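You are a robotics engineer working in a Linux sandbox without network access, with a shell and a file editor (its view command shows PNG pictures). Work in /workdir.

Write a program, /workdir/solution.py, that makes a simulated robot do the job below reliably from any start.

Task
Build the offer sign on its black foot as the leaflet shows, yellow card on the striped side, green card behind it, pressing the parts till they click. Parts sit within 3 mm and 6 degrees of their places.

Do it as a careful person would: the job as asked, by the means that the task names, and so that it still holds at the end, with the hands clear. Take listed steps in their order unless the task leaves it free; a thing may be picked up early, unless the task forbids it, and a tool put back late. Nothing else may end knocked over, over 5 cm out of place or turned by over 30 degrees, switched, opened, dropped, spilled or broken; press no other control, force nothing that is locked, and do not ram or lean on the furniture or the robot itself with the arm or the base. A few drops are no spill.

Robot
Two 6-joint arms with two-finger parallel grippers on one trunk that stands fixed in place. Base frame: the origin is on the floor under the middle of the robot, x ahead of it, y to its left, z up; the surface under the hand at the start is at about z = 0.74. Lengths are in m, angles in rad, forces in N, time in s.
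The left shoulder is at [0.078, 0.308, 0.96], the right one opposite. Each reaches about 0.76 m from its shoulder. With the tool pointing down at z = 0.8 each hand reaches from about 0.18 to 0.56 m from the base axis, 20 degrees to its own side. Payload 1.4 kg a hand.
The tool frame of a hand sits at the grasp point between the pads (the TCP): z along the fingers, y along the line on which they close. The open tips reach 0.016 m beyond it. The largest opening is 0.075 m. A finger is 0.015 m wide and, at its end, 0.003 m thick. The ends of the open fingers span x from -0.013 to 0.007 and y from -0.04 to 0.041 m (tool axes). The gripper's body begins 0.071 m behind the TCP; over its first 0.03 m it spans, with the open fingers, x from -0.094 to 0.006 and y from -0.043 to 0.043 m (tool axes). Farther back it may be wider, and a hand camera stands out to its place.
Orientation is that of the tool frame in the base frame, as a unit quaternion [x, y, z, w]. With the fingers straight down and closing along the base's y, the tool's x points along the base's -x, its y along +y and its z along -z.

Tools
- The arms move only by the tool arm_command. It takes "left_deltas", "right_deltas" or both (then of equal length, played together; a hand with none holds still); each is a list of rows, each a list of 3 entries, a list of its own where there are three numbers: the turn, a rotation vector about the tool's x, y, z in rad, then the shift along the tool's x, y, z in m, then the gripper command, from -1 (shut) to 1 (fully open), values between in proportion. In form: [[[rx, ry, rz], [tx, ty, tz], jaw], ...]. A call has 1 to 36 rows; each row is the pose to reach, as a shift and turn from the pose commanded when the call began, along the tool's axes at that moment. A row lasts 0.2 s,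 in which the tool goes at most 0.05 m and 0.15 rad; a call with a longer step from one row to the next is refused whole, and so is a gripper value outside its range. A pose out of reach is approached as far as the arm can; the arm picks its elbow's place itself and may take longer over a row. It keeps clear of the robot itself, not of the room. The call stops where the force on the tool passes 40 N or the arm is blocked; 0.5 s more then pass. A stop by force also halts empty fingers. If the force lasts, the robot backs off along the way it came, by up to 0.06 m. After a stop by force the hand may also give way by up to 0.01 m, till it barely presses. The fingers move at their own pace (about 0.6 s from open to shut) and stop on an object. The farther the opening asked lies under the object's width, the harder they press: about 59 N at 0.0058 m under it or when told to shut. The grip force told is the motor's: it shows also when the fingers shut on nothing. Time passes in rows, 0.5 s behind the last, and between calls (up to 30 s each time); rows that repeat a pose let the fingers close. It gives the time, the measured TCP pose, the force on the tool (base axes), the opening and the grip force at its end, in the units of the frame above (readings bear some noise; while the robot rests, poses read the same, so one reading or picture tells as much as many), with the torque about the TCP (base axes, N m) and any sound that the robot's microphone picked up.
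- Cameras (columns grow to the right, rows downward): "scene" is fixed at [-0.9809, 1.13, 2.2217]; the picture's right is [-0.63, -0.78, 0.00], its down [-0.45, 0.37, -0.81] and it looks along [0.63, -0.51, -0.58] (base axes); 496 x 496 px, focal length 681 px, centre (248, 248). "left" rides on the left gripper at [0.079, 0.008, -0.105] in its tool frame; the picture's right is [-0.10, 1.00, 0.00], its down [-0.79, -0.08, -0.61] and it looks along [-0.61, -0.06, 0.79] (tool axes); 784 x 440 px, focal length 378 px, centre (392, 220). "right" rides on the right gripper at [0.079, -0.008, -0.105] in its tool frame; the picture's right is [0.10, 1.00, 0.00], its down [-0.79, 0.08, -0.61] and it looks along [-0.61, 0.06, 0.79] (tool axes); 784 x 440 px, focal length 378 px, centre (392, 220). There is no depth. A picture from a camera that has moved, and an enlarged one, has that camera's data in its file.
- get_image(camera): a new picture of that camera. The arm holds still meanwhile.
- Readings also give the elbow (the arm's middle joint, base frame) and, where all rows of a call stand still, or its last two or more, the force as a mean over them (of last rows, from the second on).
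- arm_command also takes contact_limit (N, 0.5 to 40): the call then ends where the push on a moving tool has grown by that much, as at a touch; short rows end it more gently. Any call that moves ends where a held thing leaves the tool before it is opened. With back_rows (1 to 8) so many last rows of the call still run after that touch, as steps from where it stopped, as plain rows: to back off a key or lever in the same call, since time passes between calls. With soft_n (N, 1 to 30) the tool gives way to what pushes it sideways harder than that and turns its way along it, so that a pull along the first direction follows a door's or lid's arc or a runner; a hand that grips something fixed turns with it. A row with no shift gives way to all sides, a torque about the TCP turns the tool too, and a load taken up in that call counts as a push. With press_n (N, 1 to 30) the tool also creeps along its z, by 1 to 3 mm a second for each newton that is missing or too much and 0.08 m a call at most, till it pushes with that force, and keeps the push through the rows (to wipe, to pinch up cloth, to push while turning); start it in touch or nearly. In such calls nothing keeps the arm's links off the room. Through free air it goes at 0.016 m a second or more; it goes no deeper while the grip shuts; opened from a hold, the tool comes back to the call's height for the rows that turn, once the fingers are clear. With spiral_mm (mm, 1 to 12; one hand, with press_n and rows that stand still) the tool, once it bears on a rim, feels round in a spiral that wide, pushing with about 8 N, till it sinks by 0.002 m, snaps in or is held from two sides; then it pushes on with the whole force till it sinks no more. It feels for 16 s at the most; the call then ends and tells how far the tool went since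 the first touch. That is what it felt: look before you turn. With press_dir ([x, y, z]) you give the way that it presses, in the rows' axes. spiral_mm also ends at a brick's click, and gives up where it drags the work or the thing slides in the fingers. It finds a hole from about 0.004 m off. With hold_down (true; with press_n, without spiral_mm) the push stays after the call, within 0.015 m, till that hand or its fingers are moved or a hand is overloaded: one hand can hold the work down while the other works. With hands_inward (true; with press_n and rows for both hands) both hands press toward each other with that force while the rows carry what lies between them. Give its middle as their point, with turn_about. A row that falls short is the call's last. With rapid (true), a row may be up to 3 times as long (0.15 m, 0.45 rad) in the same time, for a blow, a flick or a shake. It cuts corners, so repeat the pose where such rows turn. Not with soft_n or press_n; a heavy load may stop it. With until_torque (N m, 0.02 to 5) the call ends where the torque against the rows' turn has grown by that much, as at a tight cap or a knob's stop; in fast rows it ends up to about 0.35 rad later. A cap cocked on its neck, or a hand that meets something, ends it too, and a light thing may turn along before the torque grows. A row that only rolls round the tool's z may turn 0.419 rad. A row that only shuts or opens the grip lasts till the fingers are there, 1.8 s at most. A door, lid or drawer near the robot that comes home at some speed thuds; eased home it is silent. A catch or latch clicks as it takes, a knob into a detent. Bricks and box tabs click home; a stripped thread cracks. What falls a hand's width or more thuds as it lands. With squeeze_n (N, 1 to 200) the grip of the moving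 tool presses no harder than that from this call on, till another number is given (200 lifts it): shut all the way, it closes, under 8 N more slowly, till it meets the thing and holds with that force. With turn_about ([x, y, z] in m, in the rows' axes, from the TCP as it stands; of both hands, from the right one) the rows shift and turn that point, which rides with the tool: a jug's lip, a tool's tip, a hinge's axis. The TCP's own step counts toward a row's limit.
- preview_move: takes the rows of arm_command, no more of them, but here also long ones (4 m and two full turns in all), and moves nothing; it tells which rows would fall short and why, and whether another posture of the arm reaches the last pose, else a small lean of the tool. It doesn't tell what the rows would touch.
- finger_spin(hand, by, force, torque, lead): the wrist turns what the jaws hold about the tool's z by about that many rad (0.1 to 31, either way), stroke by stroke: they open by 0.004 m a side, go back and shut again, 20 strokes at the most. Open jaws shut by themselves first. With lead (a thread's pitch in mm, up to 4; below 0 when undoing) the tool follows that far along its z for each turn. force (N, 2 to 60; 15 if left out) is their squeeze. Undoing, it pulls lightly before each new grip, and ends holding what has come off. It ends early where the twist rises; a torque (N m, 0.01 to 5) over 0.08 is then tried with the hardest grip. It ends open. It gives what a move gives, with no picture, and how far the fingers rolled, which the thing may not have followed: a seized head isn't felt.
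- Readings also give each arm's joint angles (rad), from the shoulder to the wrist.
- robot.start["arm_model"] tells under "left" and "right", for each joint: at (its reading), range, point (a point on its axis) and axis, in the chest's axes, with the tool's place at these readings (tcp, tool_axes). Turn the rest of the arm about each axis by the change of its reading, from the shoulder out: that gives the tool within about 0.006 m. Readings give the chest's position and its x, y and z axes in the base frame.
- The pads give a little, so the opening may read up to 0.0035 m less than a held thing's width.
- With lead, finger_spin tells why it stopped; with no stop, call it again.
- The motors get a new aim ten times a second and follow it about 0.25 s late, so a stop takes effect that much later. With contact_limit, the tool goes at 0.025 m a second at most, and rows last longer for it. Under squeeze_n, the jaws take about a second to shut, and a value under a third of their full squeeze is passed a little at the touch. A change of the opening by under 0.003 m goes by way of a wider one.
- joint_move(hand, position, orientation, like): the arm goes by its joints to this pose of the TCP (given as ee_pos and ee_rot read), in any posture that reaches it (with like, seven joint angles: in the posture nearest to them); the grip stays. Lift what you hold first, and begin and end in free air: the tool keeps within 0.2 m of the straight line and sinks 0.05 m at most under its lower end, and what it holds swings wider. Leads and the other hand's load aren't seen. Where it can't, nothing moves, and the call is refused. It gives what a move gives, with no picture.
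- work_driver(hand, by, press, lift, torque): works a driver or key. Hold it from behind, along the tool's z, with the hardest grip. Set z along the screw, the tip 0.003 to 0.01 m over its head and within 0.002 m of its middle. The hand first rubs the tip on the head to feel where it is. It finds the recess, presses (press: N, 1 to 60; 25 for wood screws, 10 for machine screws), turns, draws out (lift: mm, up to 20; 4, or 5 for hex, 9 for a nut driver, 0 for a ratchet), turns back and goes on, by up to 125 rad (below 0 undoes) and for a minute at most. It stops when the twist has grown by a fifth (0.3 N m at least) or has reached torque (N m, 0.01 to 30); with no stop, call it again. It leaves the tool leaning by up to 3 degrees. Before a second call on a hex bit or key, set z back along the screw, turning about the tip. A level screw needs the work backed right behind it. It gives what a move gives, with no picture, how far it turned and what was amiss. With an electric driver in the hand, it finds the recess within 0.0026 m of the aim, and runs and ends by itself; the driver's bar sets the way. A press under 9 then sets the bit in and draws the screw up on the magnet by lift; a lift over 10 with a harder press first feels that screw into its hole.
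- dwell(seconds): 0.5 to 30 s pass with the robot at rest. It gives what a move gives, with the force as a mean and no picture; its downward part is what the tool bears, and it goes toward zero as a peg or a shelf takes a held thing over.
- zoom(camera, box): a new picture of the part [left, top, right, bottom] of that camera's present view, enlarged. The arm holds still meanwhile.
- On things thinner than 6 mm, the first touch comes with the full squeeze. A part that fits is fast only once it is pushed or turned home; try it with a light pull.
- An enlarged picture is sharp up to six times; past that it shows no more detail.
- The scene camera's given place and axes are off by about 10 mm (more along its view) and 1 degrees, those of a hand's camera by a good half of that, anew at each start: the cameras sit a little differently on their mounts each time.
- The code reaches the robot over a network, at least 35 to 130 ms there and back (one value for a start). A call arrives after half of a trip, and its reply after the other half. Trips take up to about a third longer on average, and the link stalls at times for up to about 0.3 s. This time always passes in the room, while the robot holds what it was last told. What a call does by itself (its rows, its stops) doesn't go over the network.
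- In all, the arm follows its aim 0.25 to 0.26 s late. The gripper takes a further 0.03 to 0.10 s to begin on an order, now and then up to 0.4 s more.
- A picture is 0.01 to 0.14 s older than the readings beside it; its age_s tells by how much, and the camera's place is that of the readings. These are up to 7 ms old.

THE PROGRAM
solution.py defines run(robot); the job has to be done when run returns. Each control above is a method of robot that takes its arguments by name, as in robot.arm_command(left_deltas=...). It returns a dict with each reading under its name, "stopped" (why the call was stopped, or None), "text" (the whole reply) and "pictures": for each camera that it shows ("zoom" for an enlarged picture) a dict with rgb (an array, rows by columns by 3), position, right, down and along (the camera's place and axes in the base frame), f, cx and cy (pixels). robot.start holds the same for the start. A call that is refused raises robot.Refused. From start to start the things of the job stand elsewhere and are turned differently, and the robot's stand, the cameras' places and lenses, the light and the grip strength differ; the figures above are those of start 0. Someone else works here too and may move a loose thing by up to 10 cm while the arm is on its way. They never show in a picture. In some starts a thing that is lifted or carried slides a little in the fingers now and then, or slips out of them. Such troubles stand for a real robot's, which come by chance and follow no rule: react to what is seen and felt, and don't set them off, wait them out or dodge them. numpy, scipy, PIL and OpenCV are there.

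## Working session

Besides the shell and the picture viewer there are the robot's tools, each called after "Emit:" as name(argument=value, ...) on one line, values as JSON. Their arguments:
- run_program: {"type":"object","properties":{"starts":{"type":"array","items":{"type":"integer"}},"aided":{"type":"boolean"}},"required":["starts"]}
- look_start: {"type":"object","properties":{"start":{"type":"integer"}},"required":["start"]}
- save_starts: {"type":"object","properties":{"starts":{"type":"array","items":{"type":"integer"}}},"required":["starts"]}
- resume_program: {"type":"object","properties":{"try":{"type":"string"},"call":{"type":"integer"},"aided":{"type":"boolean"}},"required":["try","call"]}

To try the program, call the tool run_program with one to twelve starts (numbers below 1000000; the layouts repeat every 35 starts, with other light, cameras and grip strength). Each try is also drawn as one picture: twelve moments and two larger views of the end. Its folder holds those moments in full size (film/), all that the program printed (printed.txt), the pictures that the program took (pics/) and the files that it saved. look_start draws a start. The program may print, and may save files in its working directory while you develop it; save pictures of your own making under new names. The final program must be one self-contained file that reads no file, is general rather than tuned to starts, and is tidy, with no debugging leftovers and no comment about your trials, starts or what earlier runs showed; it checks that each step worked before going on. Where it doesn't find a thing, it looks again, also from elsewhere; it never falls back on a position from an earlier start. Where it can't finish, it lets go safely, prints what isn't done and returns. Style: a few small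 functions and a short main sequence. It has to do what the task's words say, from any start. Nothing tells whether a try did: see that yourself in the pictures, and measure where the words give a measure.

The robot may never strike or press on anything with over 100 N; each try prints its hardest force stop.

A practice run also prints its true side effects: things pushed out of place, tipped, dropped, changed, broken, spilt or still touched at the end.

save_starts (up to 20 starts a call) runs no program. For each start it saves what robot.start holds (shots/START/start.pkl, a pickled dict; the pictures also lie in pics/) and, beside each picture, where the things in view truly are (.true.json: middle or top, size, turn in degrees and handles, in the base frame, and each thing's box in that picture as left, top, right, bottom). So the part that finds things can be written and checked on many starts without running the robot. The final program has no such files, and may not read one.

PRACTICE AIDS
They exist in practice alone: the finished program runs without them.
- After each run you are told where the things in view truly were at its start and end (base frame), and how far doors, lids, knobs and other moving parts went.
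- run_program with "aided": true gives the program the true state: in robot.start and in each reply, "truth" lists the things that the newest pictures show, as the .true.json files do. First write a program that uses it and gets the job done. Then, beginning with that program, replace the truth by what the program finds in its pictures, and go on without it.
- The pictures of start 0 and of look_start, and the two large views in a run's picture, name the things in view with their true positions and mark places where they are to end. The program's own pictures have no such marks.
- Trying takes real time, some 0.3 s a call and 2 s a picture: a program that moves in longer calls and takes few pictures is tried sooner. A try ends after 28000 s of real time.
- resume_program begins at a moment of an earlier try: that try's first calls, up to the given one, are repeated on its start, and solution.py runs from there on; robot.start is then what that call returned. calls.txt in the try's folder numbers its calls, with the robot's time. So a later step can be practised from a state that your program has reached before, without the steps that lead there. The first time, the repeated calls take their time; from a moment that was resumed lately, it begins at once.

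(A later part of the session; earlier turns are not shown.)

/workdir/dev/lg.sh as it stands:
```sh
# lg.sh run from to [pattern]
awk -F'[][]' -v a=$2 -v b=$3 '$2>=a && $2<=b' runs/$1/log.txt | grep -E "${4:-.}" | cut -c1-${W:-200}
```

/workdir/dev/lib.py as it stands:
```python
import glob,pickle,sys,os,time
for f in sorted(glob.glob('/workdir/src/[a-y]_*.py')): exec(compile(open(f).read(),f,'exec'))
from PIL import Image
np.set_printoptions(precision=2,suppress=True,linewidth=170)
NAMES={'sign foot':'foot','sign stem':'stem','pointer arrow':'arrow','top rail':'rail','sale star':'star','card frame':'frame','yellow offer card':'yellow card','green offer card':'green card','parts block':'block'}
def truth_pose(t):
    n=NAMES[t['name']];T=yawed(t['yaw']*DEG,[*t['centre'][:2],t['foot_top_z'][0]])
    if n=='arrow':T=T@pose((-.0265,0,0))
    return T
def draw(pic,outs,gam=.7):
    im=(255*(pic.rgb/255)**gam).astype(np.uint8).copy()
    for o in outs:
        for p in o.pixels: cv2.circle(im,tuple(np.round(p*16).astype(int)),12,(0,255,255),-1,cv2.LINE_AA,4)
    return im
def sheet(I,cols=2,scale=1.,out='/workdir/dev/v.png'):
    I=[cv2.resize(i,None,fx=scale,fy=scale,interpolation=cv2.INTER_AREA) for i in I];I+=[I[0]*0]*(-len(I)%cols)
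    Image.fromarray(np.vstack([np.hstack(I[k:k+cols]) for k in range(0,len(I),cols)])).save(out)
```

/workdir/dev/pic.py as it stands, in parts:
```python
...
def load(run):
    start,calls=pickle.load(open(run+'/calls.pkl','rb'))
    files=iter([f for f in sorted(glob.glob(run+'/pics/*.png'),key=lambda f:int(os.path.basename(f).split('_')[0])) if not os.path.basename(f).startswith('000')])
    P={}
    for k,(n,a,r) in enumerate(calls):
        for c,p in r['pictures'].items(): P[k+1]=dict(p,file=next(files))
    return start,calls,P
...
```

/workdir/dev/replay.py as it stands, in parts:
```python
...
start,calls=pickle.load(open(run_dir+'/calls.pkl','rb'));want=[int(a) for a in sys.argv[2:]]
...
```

```bash
cd /workdir && W=150 sh dev/lg.sh 037_start20 158 192 | head -70; cat dev/replay.py dev/pic.py
```

```text
[160]     fit r f818 foot q0.68 sh0.20 n86 su0 e2.21
[160]     fit r f818 stem q0.75 sh0.28 n44 su0 e2.21
[160]     fit l f736 frame q0.71 sh0.49 n726 su4 e0.65
[160]     fit r f818 frame q0.67 sh1.00 n593 su10 e2.21
[160]   off frame [ 0.01 -0.09  0.37  0.07  0.04  0.07] [0.27 0.32 0.27 0.21 0.18 0.31]
[160] SET frame 2
[160] STEP green card 5.7 right [0.    0.    0.078] 50
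[160]   path left 6 160 0.0
[162]   path right 0 165 0.0
[164]     fit r f535 block q0.58 sh0.08 n82 su39 e0.42
[164]     fit r f535 green card q0.52 sh0.27 n137 su27 e0.42
[164] TROUBLE green card the green card is not where it was
[164]   path right 0 165 0.0
[166]     fit r f378 star q0.56 sh1.00 n58 su1 e1.59
[166]     fit r f378 rail q0.64 sh1.00 n92 su1 e1.59
[166]   patch foot [ 0.389 -0.194  0.74 ] (np.float64(0.75), 0.82)
[166]   patch foot [0.591 0.226 0.74 ] (np.float64(0.54), 0.77)
[166]   patch foot [0.548 0.231 0.74 ] (np.float64(0.49), 0.86)
[167]   close foot (np.float64(0.76), 0.83)
[167]     fit r f1045 foot q0.75 sh0.89 n418 su0 e1.59
[167]   patch block [0.471 0.226 0.74 ] (np.float64(0.72), 0.91)
[167]   patch block [0.432 0.082 0.74 ] (np.float64(0.72), 0.9)
[168]   close block (np.float64(0.72), 0.9)
[168]     fit r f1270 block q0.72 sh0.90 n356 su3 e1.59
[168]   path left 0 157 0.0
[170]     fit l f378 foot q0.68 sh0.84 n141 su0 e1.60
[170]     fit l f378 arrow q0.67 sh0.72 n41 su0 e1.60
[170]     fit l f378 star q0.69 sh1.00 n57 su3 e1.60
[170]     fit l f378 block q0.78 sh0.90 n97 su1 e1.60
[170]     fit l f378 rail q0.56 sh1.00 n83 su0 e1.60
[170] STEP green card 7.0 left [0.    0.    0.078] 60
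[170]   path right 0 157 0.0
[172]   path left 0 165 0.0
[174]     fit l f378 green card q0.42 sh0.10 n45 su0 e1.83
[174] TROUBLE green card the green card is not where it was
[174]   path right 0 157 0.0
[176]     fit r f378 star q0.56 sh1.00 n53 su2 e1.60
[176]     fit r f378 rail q0.65 sh1.00 n92 su0 e1.60
[176]   patch foot [0.589 0.246 0.74 ] (np.float64(0.51), 0.8)
[176]   patch foot [ 0.388 -0.193  0.74 ] (np.float64(0.75), 0.85)
[176]   patch foot [0.548 0.229 0.74 ] (np.float64(0.5), 0.84)
[177]   close foot (np.float64(0.76), 0.84)
[177]     fit r f1035 foot q0.75 sh0.90 n417 su0 e1.60
[177]   patch block [0.472 0.226 0.74 ] (np.float64(0.71), 0.91)
[177]   patch block [0.432 0.082 0.74 ] (np.float64(0.71), 0.9)
[178]   close block (np.float64(0.71), 0.9)
[178]     fit r f1282 block q0.70 sh0.90 n357 su5 e1.60
[178]   path left 0 165 0.0
[180]     fit l f378 foot q0.67 sh0.85 n143 su0 e1.60
[180]     fit l f378 arrow q0.66 sh0.72 n41 su0 e1.60
[180]     fit l f378 star q0.68 sh1.00 n52 su0 e1.60
[180]     fit l f378 block q0.78 sh0.89 n97 su1 e1.60
[180]     fit l f378 rail q0.56 sh1.00 n83 su0 e1.60
[180] STEP green card 7.4 right [0.    0.    0.078] 50
[180]   path left 0 157 0.0
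[181]   path right 0 165 0.0
[183]     fit r f539 block q0.63 sh0.09 n93 su48 e0.44
[183]     fit r f539 green card q0.46 sh0.31 n153 su21 e0.44
[183]     fit r f539 green card q0.50 sh0.31 n145 su4 e0.44
[183] TROUBLE green card the green card is not where it was
[183]   path right 0 165 0.0
[185]     fit r f378 star q0.59 sh1.00 n55 su0 e1.60
[185]     fit r f378 rail q0.63 sh1.00 n92 su0 e1.60
[185]   patch foot [ 0.389 -0.194  0.74 ] (np.float64(0.75), 0.82)
[185]   patch foot [0.592 0.225 0.74 ] (np.float64(0.5), 0.83)
[185]   patch foot [0.548 0.23  0.74 ] (np.float64(0.49), 0.88)
[186]   close foot (np.float64(0.77), 0.82)
[186]     fit r f1052 foot q0.75 sh0.88 n418 su0 e1.60
[186]   patch block [0.472 0.226 0.74 ] (np.float64(0.71), 0.91)
[186]   patch block [0.432 0.082 0.74 ] (np.float64(0.72), 0.9)
"""replay.py run [call ...]: replays a run's replies through its own solution.py (or NEW=1: the current one) and draws the fits at these calls"""
import sys,os,pickle,glob,numpy as np,cv2
from PIL import Image
run_dir=sys.argv[1];G={'KEEP':1,'__name__':'x'}
exec(compile(open('/workdir/solution.py' if os.environ.get('NEW') else run_dir+'/solution.py').read(),'solution.py','exec'),G)
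start,calls=pickle.load(open(run_dir+'/calls.pkl','rb'));want=[int(a) for a in sys.argv[2:]]
files=iter([f for f in sorted(glob.glob(run_dir+'/pics/*.png'),key=lambda f:int(os.path.basename(f).split('_')[0])) if not os.path.basename(f).startswith('000')])
class End(BaseException):pass
class R:
    Refused=KeyError
    def __init__(s):s.start=start;s.k=0
    def __getattr__(s,name):
        def call(**k):
            if s.k>=len(calls) or (want and s.k>=max(want)):raise End
            n,a,r=calls[s.k];s.k+=1
            if (n=='arm_command')!=(name=='arm_command'):print('diverged at',s.k,n,name);raise End
            r=dict(r);r['pictures']={c:dict(p,rgb=np.array(Image.open(next(files)).convert('RGB'))) for c,p in r['pictures'].items()}
            if n!=name: r['pictures']={'zoom' if name=='zoom' else k['camera']:list(r['pictures'].values())[0]}
            return r
        return call
class Keep(G['Rig']):
    def __init__(s,r):G['RIG']=s;super().__init__(r)
G['Rig']=Keep
try:G['run'](R())
except End:pass
open('/tmp/replay.txt','w').write('\n'.join(G['LINES'])+'\n')
I=[]
for c in want:
    S=[s for s in G['SHOWN'] if s[0]==c]
    if not S:continue
    im=(255*(S[0][1].rgb/255)**.7).astype(np.uint8).copy()
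    for _,_,n,px,q in S:
        for p in px:cv2.circle(im,tuple(np.round(p*16).astype(int)),10,(0,255,255) if q>.52 else (255,0,255),-1,cv2.LINE_AA,4)
    im=np.ascontiguousarray(im[::-1,::-1]);cv2.putText(im,f'{c} '+' '.join(f'{s[2][:5]} {s[4]:.2f}' for s in S),(4,14),0,.45,(255,255,0));I.append(im)
if I:
    I+=[I[0]*0]*(len(I)%2);Image.fromarray(np.vstack([np.hstack(I[k:k+2]) for k in range(0,len(I),2)])).save('/workdir/dev/v.png')
"""helpers: pictures of a run by call number"""
import pickle,glob,os,numpy as np,cv2
from PIL import Image
def load(run):
    start,calls=pickle.load(open(run+'/calls.pkl','rb'))
    files=iter([f for f in sorted(glob.glob(run+'/pics/*.png'),key=lambda f:int(os.path.basename(f).split('_')[0])) if not os.path.basename(f).startswith('000')])
    P={}
    for k,(n,a,r) in enumerate(calls):
        for c,p in r['pictures'].items(): P[k+1]=dict(p,file=next(files))
    return start,calls,P
def rgb(p): return np.array(Image.open(p['file']).convert('RGB'))
def KR(p): return np.array([[p['f'],0,p['cx']-.5],[0,p['f'],p['cy']-.5],[0,0,1]])@np.array([p['right'],p['down'],p['along']])
```

```bash
cd /workdir && python3 dev/replay.py runs/037_start20 164 174 183 168 && cp dev/v.png /tmp/a.png; python3 - <<'E'
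import pickle
s,c=pickle.load(open('/workdir/runs/037_start18/calls.pkl','rb'))
for k in (331,332,333,334,335,336):
    n,a,r=c[k]
    print(k+1,n,r.get('time_s'),[ (x,r[x]) for x in r if x.startswith('right') and x[6:] in('ee_pos','contact_force','gripper_width')], r['text'].split('\n')[-1][:80])
    if n=='arm_command': print('   ',[[round(v*1000,1) for v in row[1]] for row in list(a.values())[0]])
E
```

```text
332 arm_command 548.1 [('right_ee_pos', [0.3712, 0.0811, 0.9769]), ('right_contact_force', [0.5, 0.5, -0.3]), ('right_gripper_width', 0.003)] chest axes: [[1.0, 0.0, 0.0], [0.0, 1.0, 0.0], [0.0, 0.0, 1.0]]
    [[0.4, 0.0, 0.5], [0.7, 0.1, 1.1], [1.1, 0.1, 1.6], [1.4, 0.2, 2.2], [1.8, 0.2, 2.7], [2.1, 0.3, 3.3], [2.5, 0.3, 3.8], [2.9, 0.4, 4.3], [3.2, 0.4, 4.9], [3.6, 0.4, 5.4], [4.0, 0.5, 6.0], [4.3, 0.5, 6.5], [4.7, 0.5, 7.0], [4.7, 0.5, 7.0]]
333 arm_command 551.3 [('right_ee_pos', [0.3714, 0.0812, 0.9743]), ('right_contact_force', [-0.4, -2.2, 3.2]), ('right_gripper_width', 0.003)] heard: snap
    [[2.1, -0.5, 1.5], [4.2, -1.0, 3.0], [6.3, -1.5, 4.5], [8.5, -2.1, 6.0], [10.6, -2.6, 7.4], [12.7, -3.2, 8.8], [14.8, -3.7, 10.3], [17.0, -4.3, 11.7], [19.1, -4.9, 13.0], [21.2, -5.4, 14.4], [23.3, -6.0, 15.8], [23.3, -6.0, 15.8], [23.3, -6.0, 15.8]]
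334 arm_command 552.9 [('right_ee_pos', [0.3729, 0.0816, 0.9751]), ('right_contact_force', [1.6, 5.0, 3.5]), ('right_gripper_width', 0.003)] heard: pop
    [[-4.1, 1.2, -2.9], [-8.1, 2.3, -5.9], [-12.2, 3.4, -9.0], [-16.3, 4.4, -12.1], [-20.3, 5.4, -15.3]]
335 arm_command 553.9 [('right_ee_pos', [0.3723, 0.0813, 0.9752]), ('right_contact_force', [-0.5, -1.1, 0.0]), ('right_gripper_width', 0.003)] chest axes: [[1.0, 0.0, 0.0], [0.0, 1.0, 0.0], [0.0, 0.0, 1.0]]
    [[-1.7, 0.0, 0.1], [-1.7, 0.0, 0.1]]
336 arm_command 555.5 [('right_ee_pos', [0.3725, 0.0812, 0.9752]), ('right_contact_force', [-1.2, -0.8, -0.8]), ('right_gripper_width', 0.0189)] chest axes: [[1.0, 0.0, 0.0], [0.0, 1.0, 0.0], [0.0, 0.0, 1.0]]
    [[0.0, 0.0, 0.0], [0.0, 0.0, 0.0], [0.0, 0.0, 0.0], [0.0, 0.0, 0.0]]
337 arm_command 557.6 [('right_ee_pos', [0.371, 0.0803, 1.021]), ('right_contact_force', [-1.4, -1.7, -0.2]), ('right_gripper_width', 0.0189)] chest axes: [[1.0, 0.0, 0.0], [0.0, 1.0, 0.0], [0.0, 0.0, 1.0]]
    [[-4.0, -0.1, -6.4], [-7.8, -0.4, -12.9], [-11.4, -0.9, -19.4], [-15.7, -0.9, -25.7], [-19.6, -1.1, -32.1], [-23.1, -1.6, -38.5], [-23.1, -1.6, -38.5]]
```

View /workdir/dev/v.png

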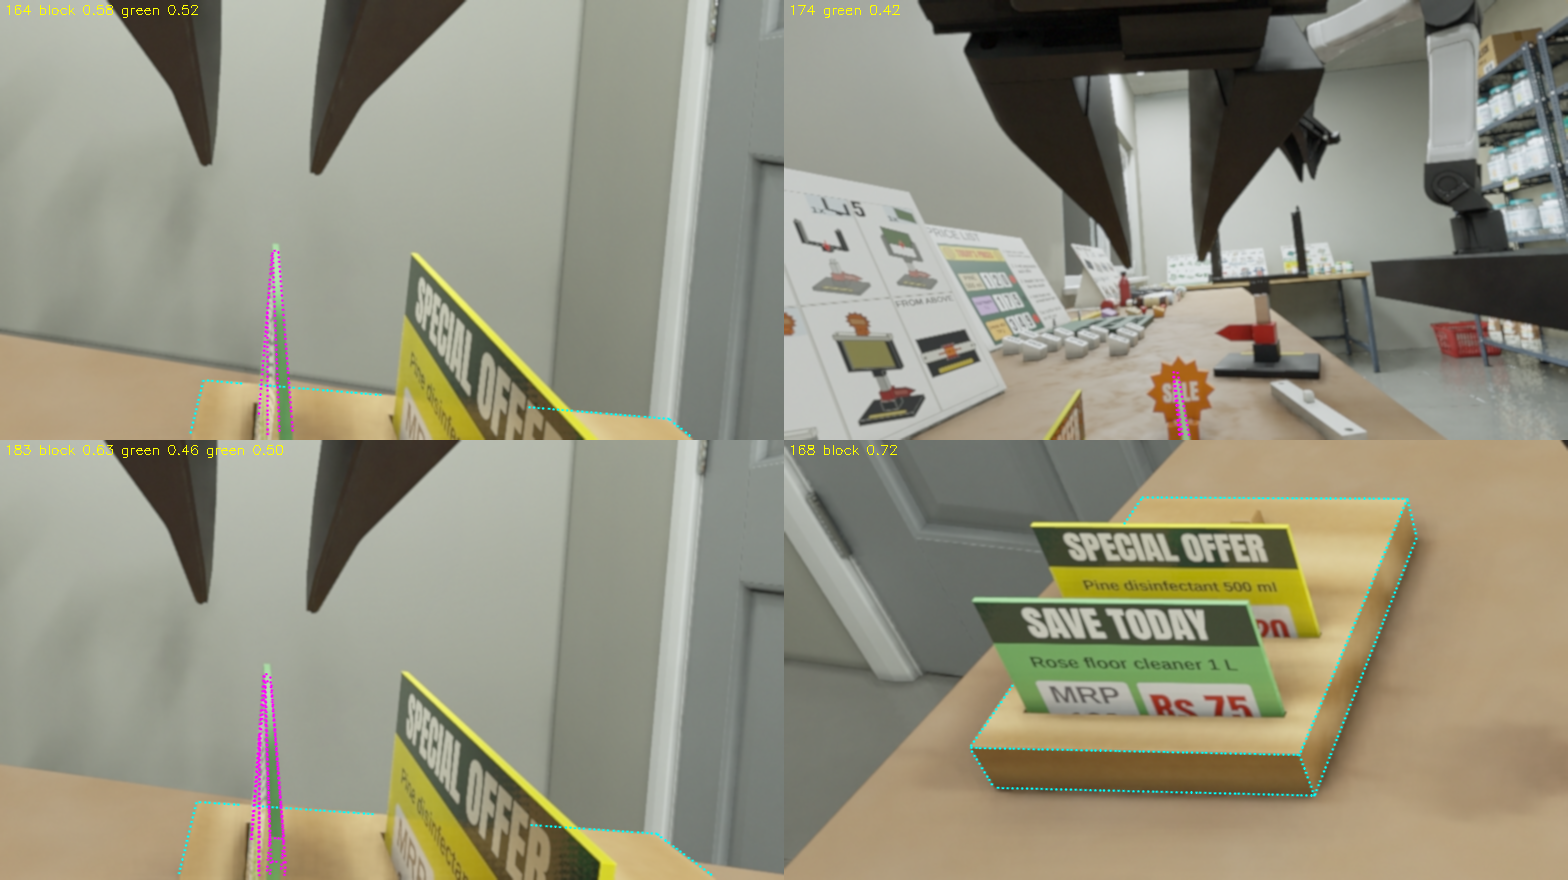

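```bash
cd /workdir && cat dev/fric.py; W=150 sh dev/lg.sh 037_start18 335 346 | grep -v path | head -40; python3 - <<'E'
import pickle,glob
for d in sorted(glob.glob('/workdir/runs/0[23]*')):
    try:s,c=pickle.load(open(d+'/calls.pkl','rb'))
    except Exception: continue
    h=[(k+1,[l for l in r['text'].split('\n') if 'heard' in l][0][7:]) for k,(n,a,r) in enumerate(c) if 'heard' in r['text']]
    if any('pop' in x[1] for x in h): print(d[-12:],h)
E
```

```text
exec(open('dev/lib.py').read())
np.set_printoptions(precision=2,suppress=True,linewidth=200)
def series(run):
    s,C=pickle.load(open(run+'/calls.pkl','rb'));cmd={d:tool_reading(s,d) for d in SIDES};q={d:solve_arm(d,cmd[d]) for d in SIDES};out=[]
    for k,(n,kw,r) in enumerate(C):
        if n!='arm_command':continue
        d='left' if 'left_deltas' in kw else 'right';row=kw[d+'_deltas'][-1];a0=solve_arm(d,cmd[d])
        cmd[d]=cmd[d]@pose(row[1],row[0])
        if r['stopped'] or 'out of reach' in r['text']:cmd[d]=tool_reading(r,d)
        qn=solve_arm(d,tool_reading(r,d));a=solve_arm(d,cmd[d]);out.append((k+1,d,a0,a,q[d],qn,len(kw[d+'_deltas'])));q[d]=qn
    return out
if __name__=='__main__':
  for k,d,a0,a,q0,q,n in series(sys.argv[1]):
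    if int(sys.argv[2])<=k<=int(sys.argv[3]):print(k,d[0],n,'dA',(a-a0)/DEG,'dq',(q-q0)/DEG,'A-q',(a-q)/DEG)
[339]     fit l f1288 frame q0.54 sh0.10 n118 su1 e1.95
[339]     fit l f1288 rail q0.76 sh0.81 n307 su17 e1.95
[339]     fit r f884 rail q0.72 sh0.15 n102 su0 e0.80
[339]     fit l f1288 rail q0.79 sh0.80 n304 su0 e1.95
[339]     fit r f884 rail q0.71 sh0.15 n102 su0 e0.80
[339]   shifted rail
[339]     fit l f1288 star q0.70 sh1.00 n336 su1 e1.95
[339]     fit r f884 star q0.64 sh0.79 n402 su2 e0.80
[339]   off star [-0.06 -0.06  0.39 -0.63  0.01 -0.18] [0.31 0.27 0.21 0.41 0.26 0.39]
[339] SET star 3
[339] TROUBLE star the star is not home
[342]   patch foot [0.345 0.15  0.74 ] (np.float64(0.67), 0.78)
[343]   close foot (np.float64(0.71), 0.77)
[343]     fit r f1105 foot q0.73 sh0.78 n438 su1 e1.59
[345]     fit l f378 foot q0.74 sh0.84 n158 su1 e1.60
[345]     fit l f378 arrow q0.64 sh0.92 n67 su0 e1.60
[345]     fit l f378 star q0.69 sh1.00 n106 su1 e1.60
[345]     fit l f378 rail q0.74 sh0.82 n96 su0 e1.60
[345] STEP star 2.2 left [0.    0.    0.038] 25Traceback (most recent call last):
  File "<stdin>", line 5, in <module>
KeyError: 'text'
```

```bash
cd /workdir && python3 dev/fric.py runs/037_start18 329 337; python3 - <<'E'
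import pickle,glob
for d in sorted(glob.glob('/workdir/runs/0[23]*')):
    try:s,c=pickle.load(open(d+'/calls.pkl','rb'))
    except Exception: continue
    h=[(k+1,[l for l in r['text'].split('\n') if 'heard' in l][0][7:]) for k,(n,a,r) in enumerate(c) if 'heard' in r.get('text','')]
    if any('pop' in x[1] for x in h): print(d[-12:],h)
E
ls runs/037_start18 runs/037_start18/film; cat runs/037_start18/printed.txt | tail -5
```

```text
329 r 8 dA [ 0.02 -0.28  1.74 -1.49  0.07 -0.01] dq [ 0.05 -0.41  1.77 -1.34 -0.02 -0.05] A-q [-0.15 -0.45  0.37 -0.28  0.03  0.  ]
332 r 14 dA [ 0.04 -0.21  2.25 -1.92  0.01 -0.07] dq [ 0.03 -0.33  2.12 -1.67 -0.08 -0.06] A-q [-0.15 -0.32  0.49 -0.53  0.12 -0.01]
333 r 13 dA [0.   1.62 1.96 1.44 0.83 0.1 ] dq [-0.16 -0.17  0.84 -0.78  0.43 -0.04] A-q [0.01 1.47 1.61 1.68 0.52 0.13]
334 r 5 dA [-0.01 -1.47 -1.61 -1.68 -0.52 -0.13] dq [-0.1   0.27 -0.58  0.19 -0.03  0.13] A-q [ 0.1  -0.27  0.58 -0.19  0.03 -0.13]
335 r 2 dA [-0.1   0.27 -0.58  0.19 -0.03  0.13] dq [ 0.04 -0.16  0.24 -0.06 -0.02 -0.04] A-q [-0.04  0.16 -0.24  0.06  0.02  0.04]
336 r 4 dA [0. 0. 0. 0. 0. 0.] dq [-0.03  0.01 -0.02  0.02 -0.02 -0.09] A-q [-0.01  0.15 -0.22  0.05  0.03  0.13]
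337 r 7 dA [  0.01   3.23 -15.85  12.67  -0.03  -0.13] dq [  0.09   2.83 -15.33  12.34  -0.     0.06] A-q [-0.09  0.55 -0.74  0.37  0.   -0.06]
/027_start16 [(70, 'snap'), (156, 'snap'), (294, 'snap'), (333, 'snap'), (334, 'pop')]
s/027_start8 [(54, 'snap'), (135, 'snap'), (307, 'snap'), (341, 'snap, pop')]
/037_start18 [(72, 'snap'), (174, 'snap'), (303, 'snap'), (333, 'snap'), (334, 'pop')]
runs/037_start18:
calls.pkl
calls.txt
film
film.png
log.txt
pics
printed.txt
solution.py

runs/037_start18/film:
00_0s.png
01_27s.png
02_87s.png
03_110s.png
04_141s.png
05_202s.png
06_261s.png
07_363s.png
08_450s.png
09_562s.png
10_775s.png
11_835s.png
    return step(rig, name)
  File "solution.py", line 1473, in add_part
    raise Trouble(f'the {name} is not home')
<run_path>.Trouble: the star is not home
```

```bash
cd /workdir && W=150 sh dev/lg.sh 037_start19 128 175 'sink|press|TEXT|off|SET|TROUBLE|swoop|shifted' | cut -c1-120 | head -50;  W=150 sh dev/lg.sh 037_start19 227 295 'sink|press|TEXT|SET|TROUBLE|shifted' | cut -c1-120
```

```text
[136]   shifted frame
[136]   off frame [ 0.87  1.44 17.88  0.62 -0.16 -0.28] [0.31 0.24 0.36 0.22 0.26 0.38]
[139]     swoop 15.5 [ 0.36  0.63 17.04  0.15 -0.06  0.22] [ 0.1 -0.4 -0.5] [0. 0. 0. 0. 0. 0.]
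[141]   shifted stem
[141]   off frame [ 1.9  -1.82 16.02  1.66  0.89  0.64] [1.68 2.32 1.54 1.46 1.1  1.35]
[142]     swoop 15.5 [-1.99  1.54 16.82 -0.88 -0.25 -0.37] [-0.9  0.7  0.6] [-0.91 -0.38  0.56 -0.66  1.15  0.23]
[143]     swoop 15.5 [ 0.79  0.84 15.62 -0.59 -0.55 -0.04] [ 1.5 -0.7 -0.1] [-0.21 -0.06  0.33 -0.4   0.62  0.05]
[145]   off frame [ 2.08  0.22 15.21 -0.25 -0.33 -0.16] [1.28 1.72 1.03 1.15 0.9  0.99]
[146]     swoop 15.5 [ 0.42 -0.89 16.   -0.18 -0.17  0.31] [ 1.6 -0.7  0.4] [-0.2   0.08  0.12 -0.41  0.41  0.21]
[148]   off frame [ 0.46 -1.02 15.86 -0.03 -0.02  0.26] [1.09 1.49 0.87 1.01 0.77 0.82]
[149]     swoop 15.5 [-1.21  1.04 15.5  -0.16 -0.01 -0.27] [-0.2  0.1 -0.5] [-0.36  0.06  0.2  -0.45  0.37  0.15]
[151]   off frame [-1.52  1.58 15.69 -1.11 -0.65 -0.45] [0.42 0.46 0.31 0.68 0.55 0.67]
[152]     swoop 15.5 [ 1.   -1.28 15.29  0.2  -0.02  0.44] [ 1.7 -1.6  0. ] [ 0.47  0.31 -0.1  -0.11 -0.45 -0.04]
[153]     swoop 15.5 [-0.62 -0.08 15.81  0.05  0.32 -0.01] [-0.3  0.7 -0.6] [ 0.12  0.19  0.03 -0.19 -0.4  -0.13]
[155]   off frame [ 0.01 -0.16 15.59  0.07  0.26 -0.02] [0.42 0.5  0.31 0.66 0.53 0.61]
[156]   sink 7.0 [-0.64  0.15 11.96  0.13  0.39 -0.23] [-0.4  0.3  4.3] [ 0.12  0.19  0.03 -0.19 -0.4  -0.13]
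[157]     swoop 15.5 [-0.69  0.51 15.36  0.23  0.15 -0.11] [-1.7  2.1 -1.1] [ 0.12  0.19  0.03 -0.19 -0.4  -0.13]
[159]   off frame [-0.4   0.48 15.76  0.18  0.05 -0.02] [0.41 0.49 0.3  0.65 0.52 0.57]
[160]   sink 7.0 [-1.04  0.35 12.28  0.05  0.25  0.05] [-0.1 -0.4  4.7] [ 0.12  0.19  0.03 -0.19 -0.4  -0.13]
[161]     swoop 15.5 [-0.52  1.37 14.86  0.43  0.02 -0.23] [ 1.1 -0.4 -0.1] [ 0.12  0.19  0.03 -0.19 -0.4  -0.13]
[162]     swoop 15.5 [-0.05 -0.25 16.01  0.21  0.12 -0.19] [ 0.5 -0.5  0.5] [ 0.2   0.08  0.1  -0.34 -0.2  -0.08]
[164]   off frame [ 0.46 -0.43 15.89  0.12 -0.05 -0.05] [0.4  0.49 0.3  0.63 0.51 0.53]
[165]   sink 7.0 [ 0.11 -0.36 12.28  0.05  0.06  0.  ] [0.6 0.7 3.6] [ 0.2   0.08  0.1  -0.34 -0.2  -0.08]
[166]     swoop 15.5 [ 0.12 -1.01 16.12  0.   -0.01  0.27] [ 0.5  0.2 -0.4] [ 0.2   0.08  0.1  -0.34 -0.2  -0.08]
[167]     swoop 15.5 [ 0.   -0.53 15.81 -0.08  0.17 -0.14] [ 0.3  0.  -0.3] [ 0.11 -0.    0.29 -0.43 -0.23 -0.17]
[169]   off frame [ 0.58 -0.5  15.97 -0.18 -0.12 -0.06] [0.4  0.48 0.3  0.62 0.49 0.51]
[170]   sink 7.0 [ 0.31 -0.16 12.34 -0.21  0.01 -0.03] [-0.7 -0.6  5.5] [ 0.11 -0.    0.29 -0.43 -0.23 -0.17]
[171]     swoop 15.5 [ 0.25  0.28 15.48 -0.09  0.03 -0.31] [0.5 0.1 0.3] [ 0.11 -0.    0.29 -0.43 -0.23 -0.17]
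[173]   off frame [ 0.53 -0.07 14.6  -0.09  0.1  -0.18] [0.38 0.46 0.29 0.6  0.48 0.48]
[174]     swoop 15.5 [-0.61  0.63 15.85 -0.08  0.26  0.08] [-0.2 -0.5 -0.2] [-0.13  0.08  0.04 -0.25 -0.17  0.02]
[227]   sink 7.0 [ 0.21  0.47 11.91  0.12  0.11  0.12] [-0.7  0.5  4.2] [ 0.04 -0.17  0.33 -0.37 -0.02  0.12]
[227] TROUBLE frame the frame would not go in
[245]   sink 7.0 [ 0.03  0.5  12.16 -0.   -0.18 -0.39] [-1.5 -0.1  4. ] [-0.02  0.13 -0.03 -0.05 -0.13 -0.05]
[249]   sink 7.0 [-0.4   0.38 12.02 -0.09  0.03  0.01] [-1.   1.7  3.4] [-0.02  0.13 -0.03 -0.05 -0.13 -0.05]
[253]   sink 7.0 [-0.36  0.51 11.9  -0.15  0.06 -0.05] [-0.3  0.3  3.3] [-0.02  0.13 -0.03 -0.05 -0.13 -0.05]
[256]   shifted stem
[261]   sink 7.0 [ 0.05  1.22 11.17 -0.3   0.02  0.44] [-0.6  0.1  3.2] [-0.   -0.17  0.41 -0.57  0.2   0.34]
[268]   sink 7.0 [ 0.21 -0.02 10.7  -0.31  0.1  -0.02] [-0.1  0.2  2.7] [ 0.02  0.06  0.13 -0.35  0.05  0.08]
[280]   sink 7.0 [-0.4  -0.82 10.62  0.    0.17 -0.07] [ 0.1 -0.6  2. ] [ 0.09  0.21 -0.04 -0.17 -0.18 -0.07]
[288]   sink 7.0 [-0.1  -0.2   6.81  0.64  0.8  -0.18] [ 0.2 -0.2  1.1] [ 0.64  0.39  0.11 -0.13 -1.2  -0.57]
[289] TEXT None ['heard: snap']
[289]   sink 0.0 [-0.12 -0.46  1.34  0.61  0.78 -0.22] [-0.6  0.   1.4] [ 0.64  0.39  0.11 -0.13 -1.2  -0.57]
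[295] SET frame 2
```

```bash
cd /workdir && python3 dev/replay.py runs/037_start19 140 141 150 151 255 256; W=150 sh dev/lg.sh 037_start19 136 151 'fit' | cut -c1-100
```

```text
[136]     fit l f378 foot q0.68 sh0.16 n64 su1 e1.97
[136]     fit l f378 stem q0.67 sh0.21 n31 su1 e1.97
[136]     fit r f673 stem q0.69 sh0.60 n101 su4 e2.39
[136]     fit l f378 frame q0.75 sh0.58 n347 su1 e1.97
[136]     fit r f673 frame q0.54 sh0.61 n353 su3 e2.39
[136]     fit r f673 frame q0.68 sh0.69 n397 su2 e2.39
[136]     fit l f378 frame q0.75 sh0.63 n351 su2 e1.97
[141]     fit l f378 foot q0.72 sh0.15 n61 su0 e1.98
[141]     fit l f378 stem q0.71 sh0.14 n20 su2 e1.98
[141]     fit r f698 stem q0.69 sh0.56 n97 su18 e2.39
[141]     fit r f698 stem q0.72 sh0.58 n101 su1 e2.39
[141]     fit l f378 frame q0.75 sh0.62 n349 su0 e1.98
[141]     fit r f698 frame q0.67 sh0.70 n424 su13 e2.39
[145]     fit l f378 foot q0.74 sh0.17 n65 su1 e2.00
[145]     fit r f695 stem q0.74 sh0.53 n90 su5 e2.39
[145]     fit l f378 frame q0.74 sh0.62 n351 su0 e2.00
[145]     fit r f695 frame q0.68 sh0.68 n410 su1 e2.39
[148]     fit l f378 foot q0.74 sh0.16 n64 su0 e1.99
[148]     fit r f692 stem q0.72 sh0.56 n95 su1 e2.39
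[148]     fit l f378 frame q0.75 sh0.62 n350 su0 e1.99
[148]     fit r f692 frame q0.68 sh0.67 n408 su0 e2.39
[151]     fit l f378 foot q0.74 sh0.16 n62 su0 e2.00
[151]     fit l f378 stem q0.57 sh0.18 n27 su2 e2.00
[151]     fit r f693 stem q0.73 sh0.53 n92 su0 e2.39
[151]     fit l f378 frame q0.70 sh0.62 n349 su0 e2.00
[151]     fit r f693 frame q0.69 sh0.65 n401 su0 e2.39
```

View /workdir/dev/v.png

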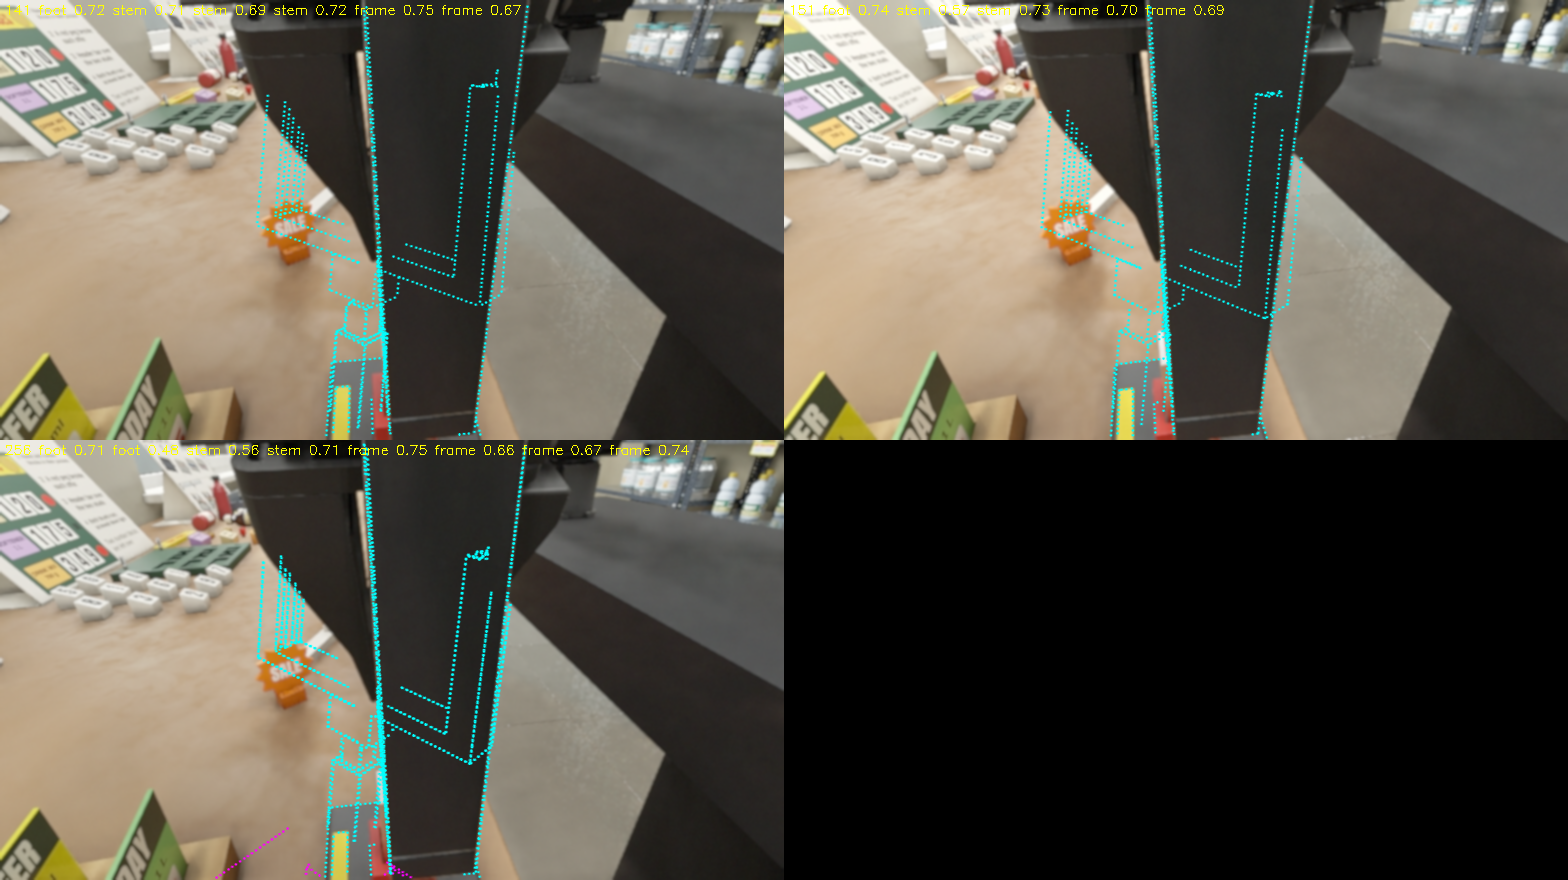

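```bash
cd /workdir && W=150 sh dev/lg.sh 037_start21 86 200 'sink|TEXT|SET|TROUBLE|shifted' | cut -c1-120;  W=150 sh dev/lg.sh 037_start21 91 104 | cut -c1-120; W=150 sh dev/lg.sh 037_start22 306 312 | cut -c1-120
```

```text
[109]   sink 51.0 [ 0.58  0.06 57.39  0.11 -0.32  0.06] [-0.3  0.6  2.3] [-0.01 -0.02  0.09 -0.11 -0.11  0.02]
[115]   sink 51.0 [ 0.65  0.2  56.97  0.   -0.18 -0.21] [ 0.9 -0.9  3.7] [ 0.06  0.18 -0.03  0.03  0.06 -0.05]
[125]   sink 51.0 [ 1.31  0.19 56.95  0.45 -0.59  0.1 ] [ 0.  -0.8  2.3] [-0.08 -0.39  0.82 -0.7   0.03 -0.06]
[137]   sink 51.0 [ 1.53  0.17 57.09 -0.02 -0.26 -0.24] [ 1.5 -2.4  4.2] [-0.09  0.42 -0.4   0.17 -0.02 -0.13]
[153]   sink 51.0 [ 0.74  0.23 57.13  0.27 -0.41  0.13] [0.7 0.  1.8] [ 0.   -0.02  0.39 -0.35 -0.01 -0.07]
[163]   sink 51.0 [ 0.53 -0.61 56.77  0.01 -0.21 -0.1 ] [-0.7 -1.2  3.8] [-0.13  0.5  -0.18  0.03 -0.12 -0.02]
[170]   sink 51.0 [ 0.02  0.2  57.19 -0.08 -0.19  0.17] [1.2 0.6 2.8] [ 0.15  0.32  0.05 -0.09  0.02 -0.02]
[179]   sink 51.0 [ 1.22 -0.06 57.07  0.31 -0.39  0.07] [ 1.6 -2.2  4.6] [-0.07 -0.16  0.56 -0.42  0.    0.03]
[189]   sink 51.0 [ 0.28  0.03 50.4  -0.08  0.    0.14] [ 0.1 -0.4  0.5] [ 0.02  0.33  0.06 -0.31 -0.    0.02]
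[190]   sink 41.7 [ 0.69  0.16 42.34 -0.09 -0.02  0.17] [ 0.8 -0.6  0.6] [ 0.02  0.33  0.06 -0.31 -0.    0.02]
[191]   sink 33.3 [ 0.86  0.21 34.28 -0.1  -0.04  0.2 ] [0.  1.4 0. ] [ 0.02  0.33  0.06 -0.31 -0.    0.02]
[192]   sink 25.0 [ 0.7   0.13 25.9  -0.11 -0.06  0.21] [-0.5  0.3  0.8] [ 0.02  0.33  0.06 -0.31 -0.    0.02]
[193]   sink 16.7 [ 0.87  0.   18.14 -0.11 -0.22  0.15] [ 0.5 -0.2  0.4] [ 0.02  0.33  0.06 -0.31 -0.    0.02]
[194]   sink 8.3 [ 0.9  -0.53  8.41 -0.19 -0.15  0.21] [-2.2  1.7 -0.3] [ 0.02  0.33  0.06 -0.31 -0.    0.02]
[195]   sink 0.0 [ 0.85 -0.65  0.91 -0.19 -0.15  0.05] [-0.9  3.2  0.2] [ 0.02  0.33  0.06 -0.31 -0.    0.02]
[92]     fit l f573 foot q0.76 sh0.50 n237 su13 e0.88
[92]     fit r f971 foot q0.39 sh0.25 n123 su11 e2.49
[92]     fit l f573 stem q0.77 sh0.55 n97 su2 e0.88
[92]     fit r f971 stem q0.71 sh0.83 n162 su13 e2.49
[92]     fit l f573 arrow q0.78 sh0.86 n167 su0 e0.88
[92]     fit r f971 arrow q0.70 sh0.67 n142 su4 e2.49
[92]   off arrow [-2.95  3.73 84.83  0.2   0.38  0.49] [0.29 0.29 0.3  0.4  0.31 0.53]
[93]     settle [ 0.09  1.02 -1.2 ] 0.24
[94]     swoop 59.5 [ 0.28  0.41 61.73  0.2  -0.2   0.02] [ 0.9 -0.3 -0.1] [0. 0. 0. 0. 0. 0.]
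[95]     swoop 59.5 [-0.22 -0.16 59.41  0.03 -0.05  0.03] [-1.   0.5 -0.3] [-0.    0.2  -0.05  0.02 -0.04 -0.01]
[97]     fit l f611 foot q0.76 sh0.44 n244 su4 e0.98
[97]     fit r f1175 foot q0.57 sh0.17 n101 su0 e2.49
[97]     fit l f611 stem q0.73 sh0.21 n39 su0 e0.98
[97]     fit r f1175 stem q0.70 sh0.51 n120 su4 e2.49
[97]     fit l f611 arrow q0.78 sh0.86 n178 su0 e0.98
[97]     fit r f1175 arrow q0.76 sh0.66 n168 su1 e2.49
[97]   off arrow [-1.49  0.93 59.11  0.23  0.24  0.03] [0.21 0.22 0.26 0.35 0.25 0.46]
[98]     swoop 59.5 [ 1.45 -0.14 61.36 -0.1  -0.11 -0.05] [-0.5 -0.1  0.6] [-0.1   0.26 -0.23  0.08 -0.23  0.02]
[99]     swoop 59.5 [ 0.41 -1.07 57.66 -0.21 -0.08 -0.18] [ 0.5 -1.7  0.1] [-0.02  0.11  0.31 -0.28 -0.14  0.02]
[100]     swoop 59.5 [ 0.21 -0.28 59.75 -0.07  0.08  0.01] [ 0.1 -0.7  0.9] [ 0.08  0.08  0.11 -0.08 -0.    0.08]
[102]     fit l f608 foot q0.76 sh0.43 n237 su2 e0.97
[102]     fit r f1178 foot q0.55 sh0.17 n101 su0 e2.49
[102]     fit l f608 stem q0.72 sh0.22 n42 su0 e0.97
[102]     fit r f1178 stem q0.73 sh0.50 n119 su0 e2.49
[102]     fit l f608 arrow q0.78 sh0.86 n178 su0 e0.97
[102]     fit r f1178 arrow q0.76 sh0.66 n168 su0 e2.49
[102]   off arrow [-0.45  0.54 59.57  0.06  0.18  0.09] [0.2  0.2  0.24 0.31 0.22 0.42]
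[103]     swoop 59.5 [-0.6  -0.19 58.32 -0.04  0.07  0.12] [ 1.8 -2.1  0.2] [ 0.03 -0.01  0.28 -0.23 -0.09  0.05]
[306] gripped star 0.0031
[309]     fit l f634 star q0.70 sh0.74 n270 su0 e2.14
[309]   path left 167 168 6.0
[309] TROUBLE star no free way for the left arm
[310]   path left 0 166 0.0
[311]   path right 0 157 0.0
```

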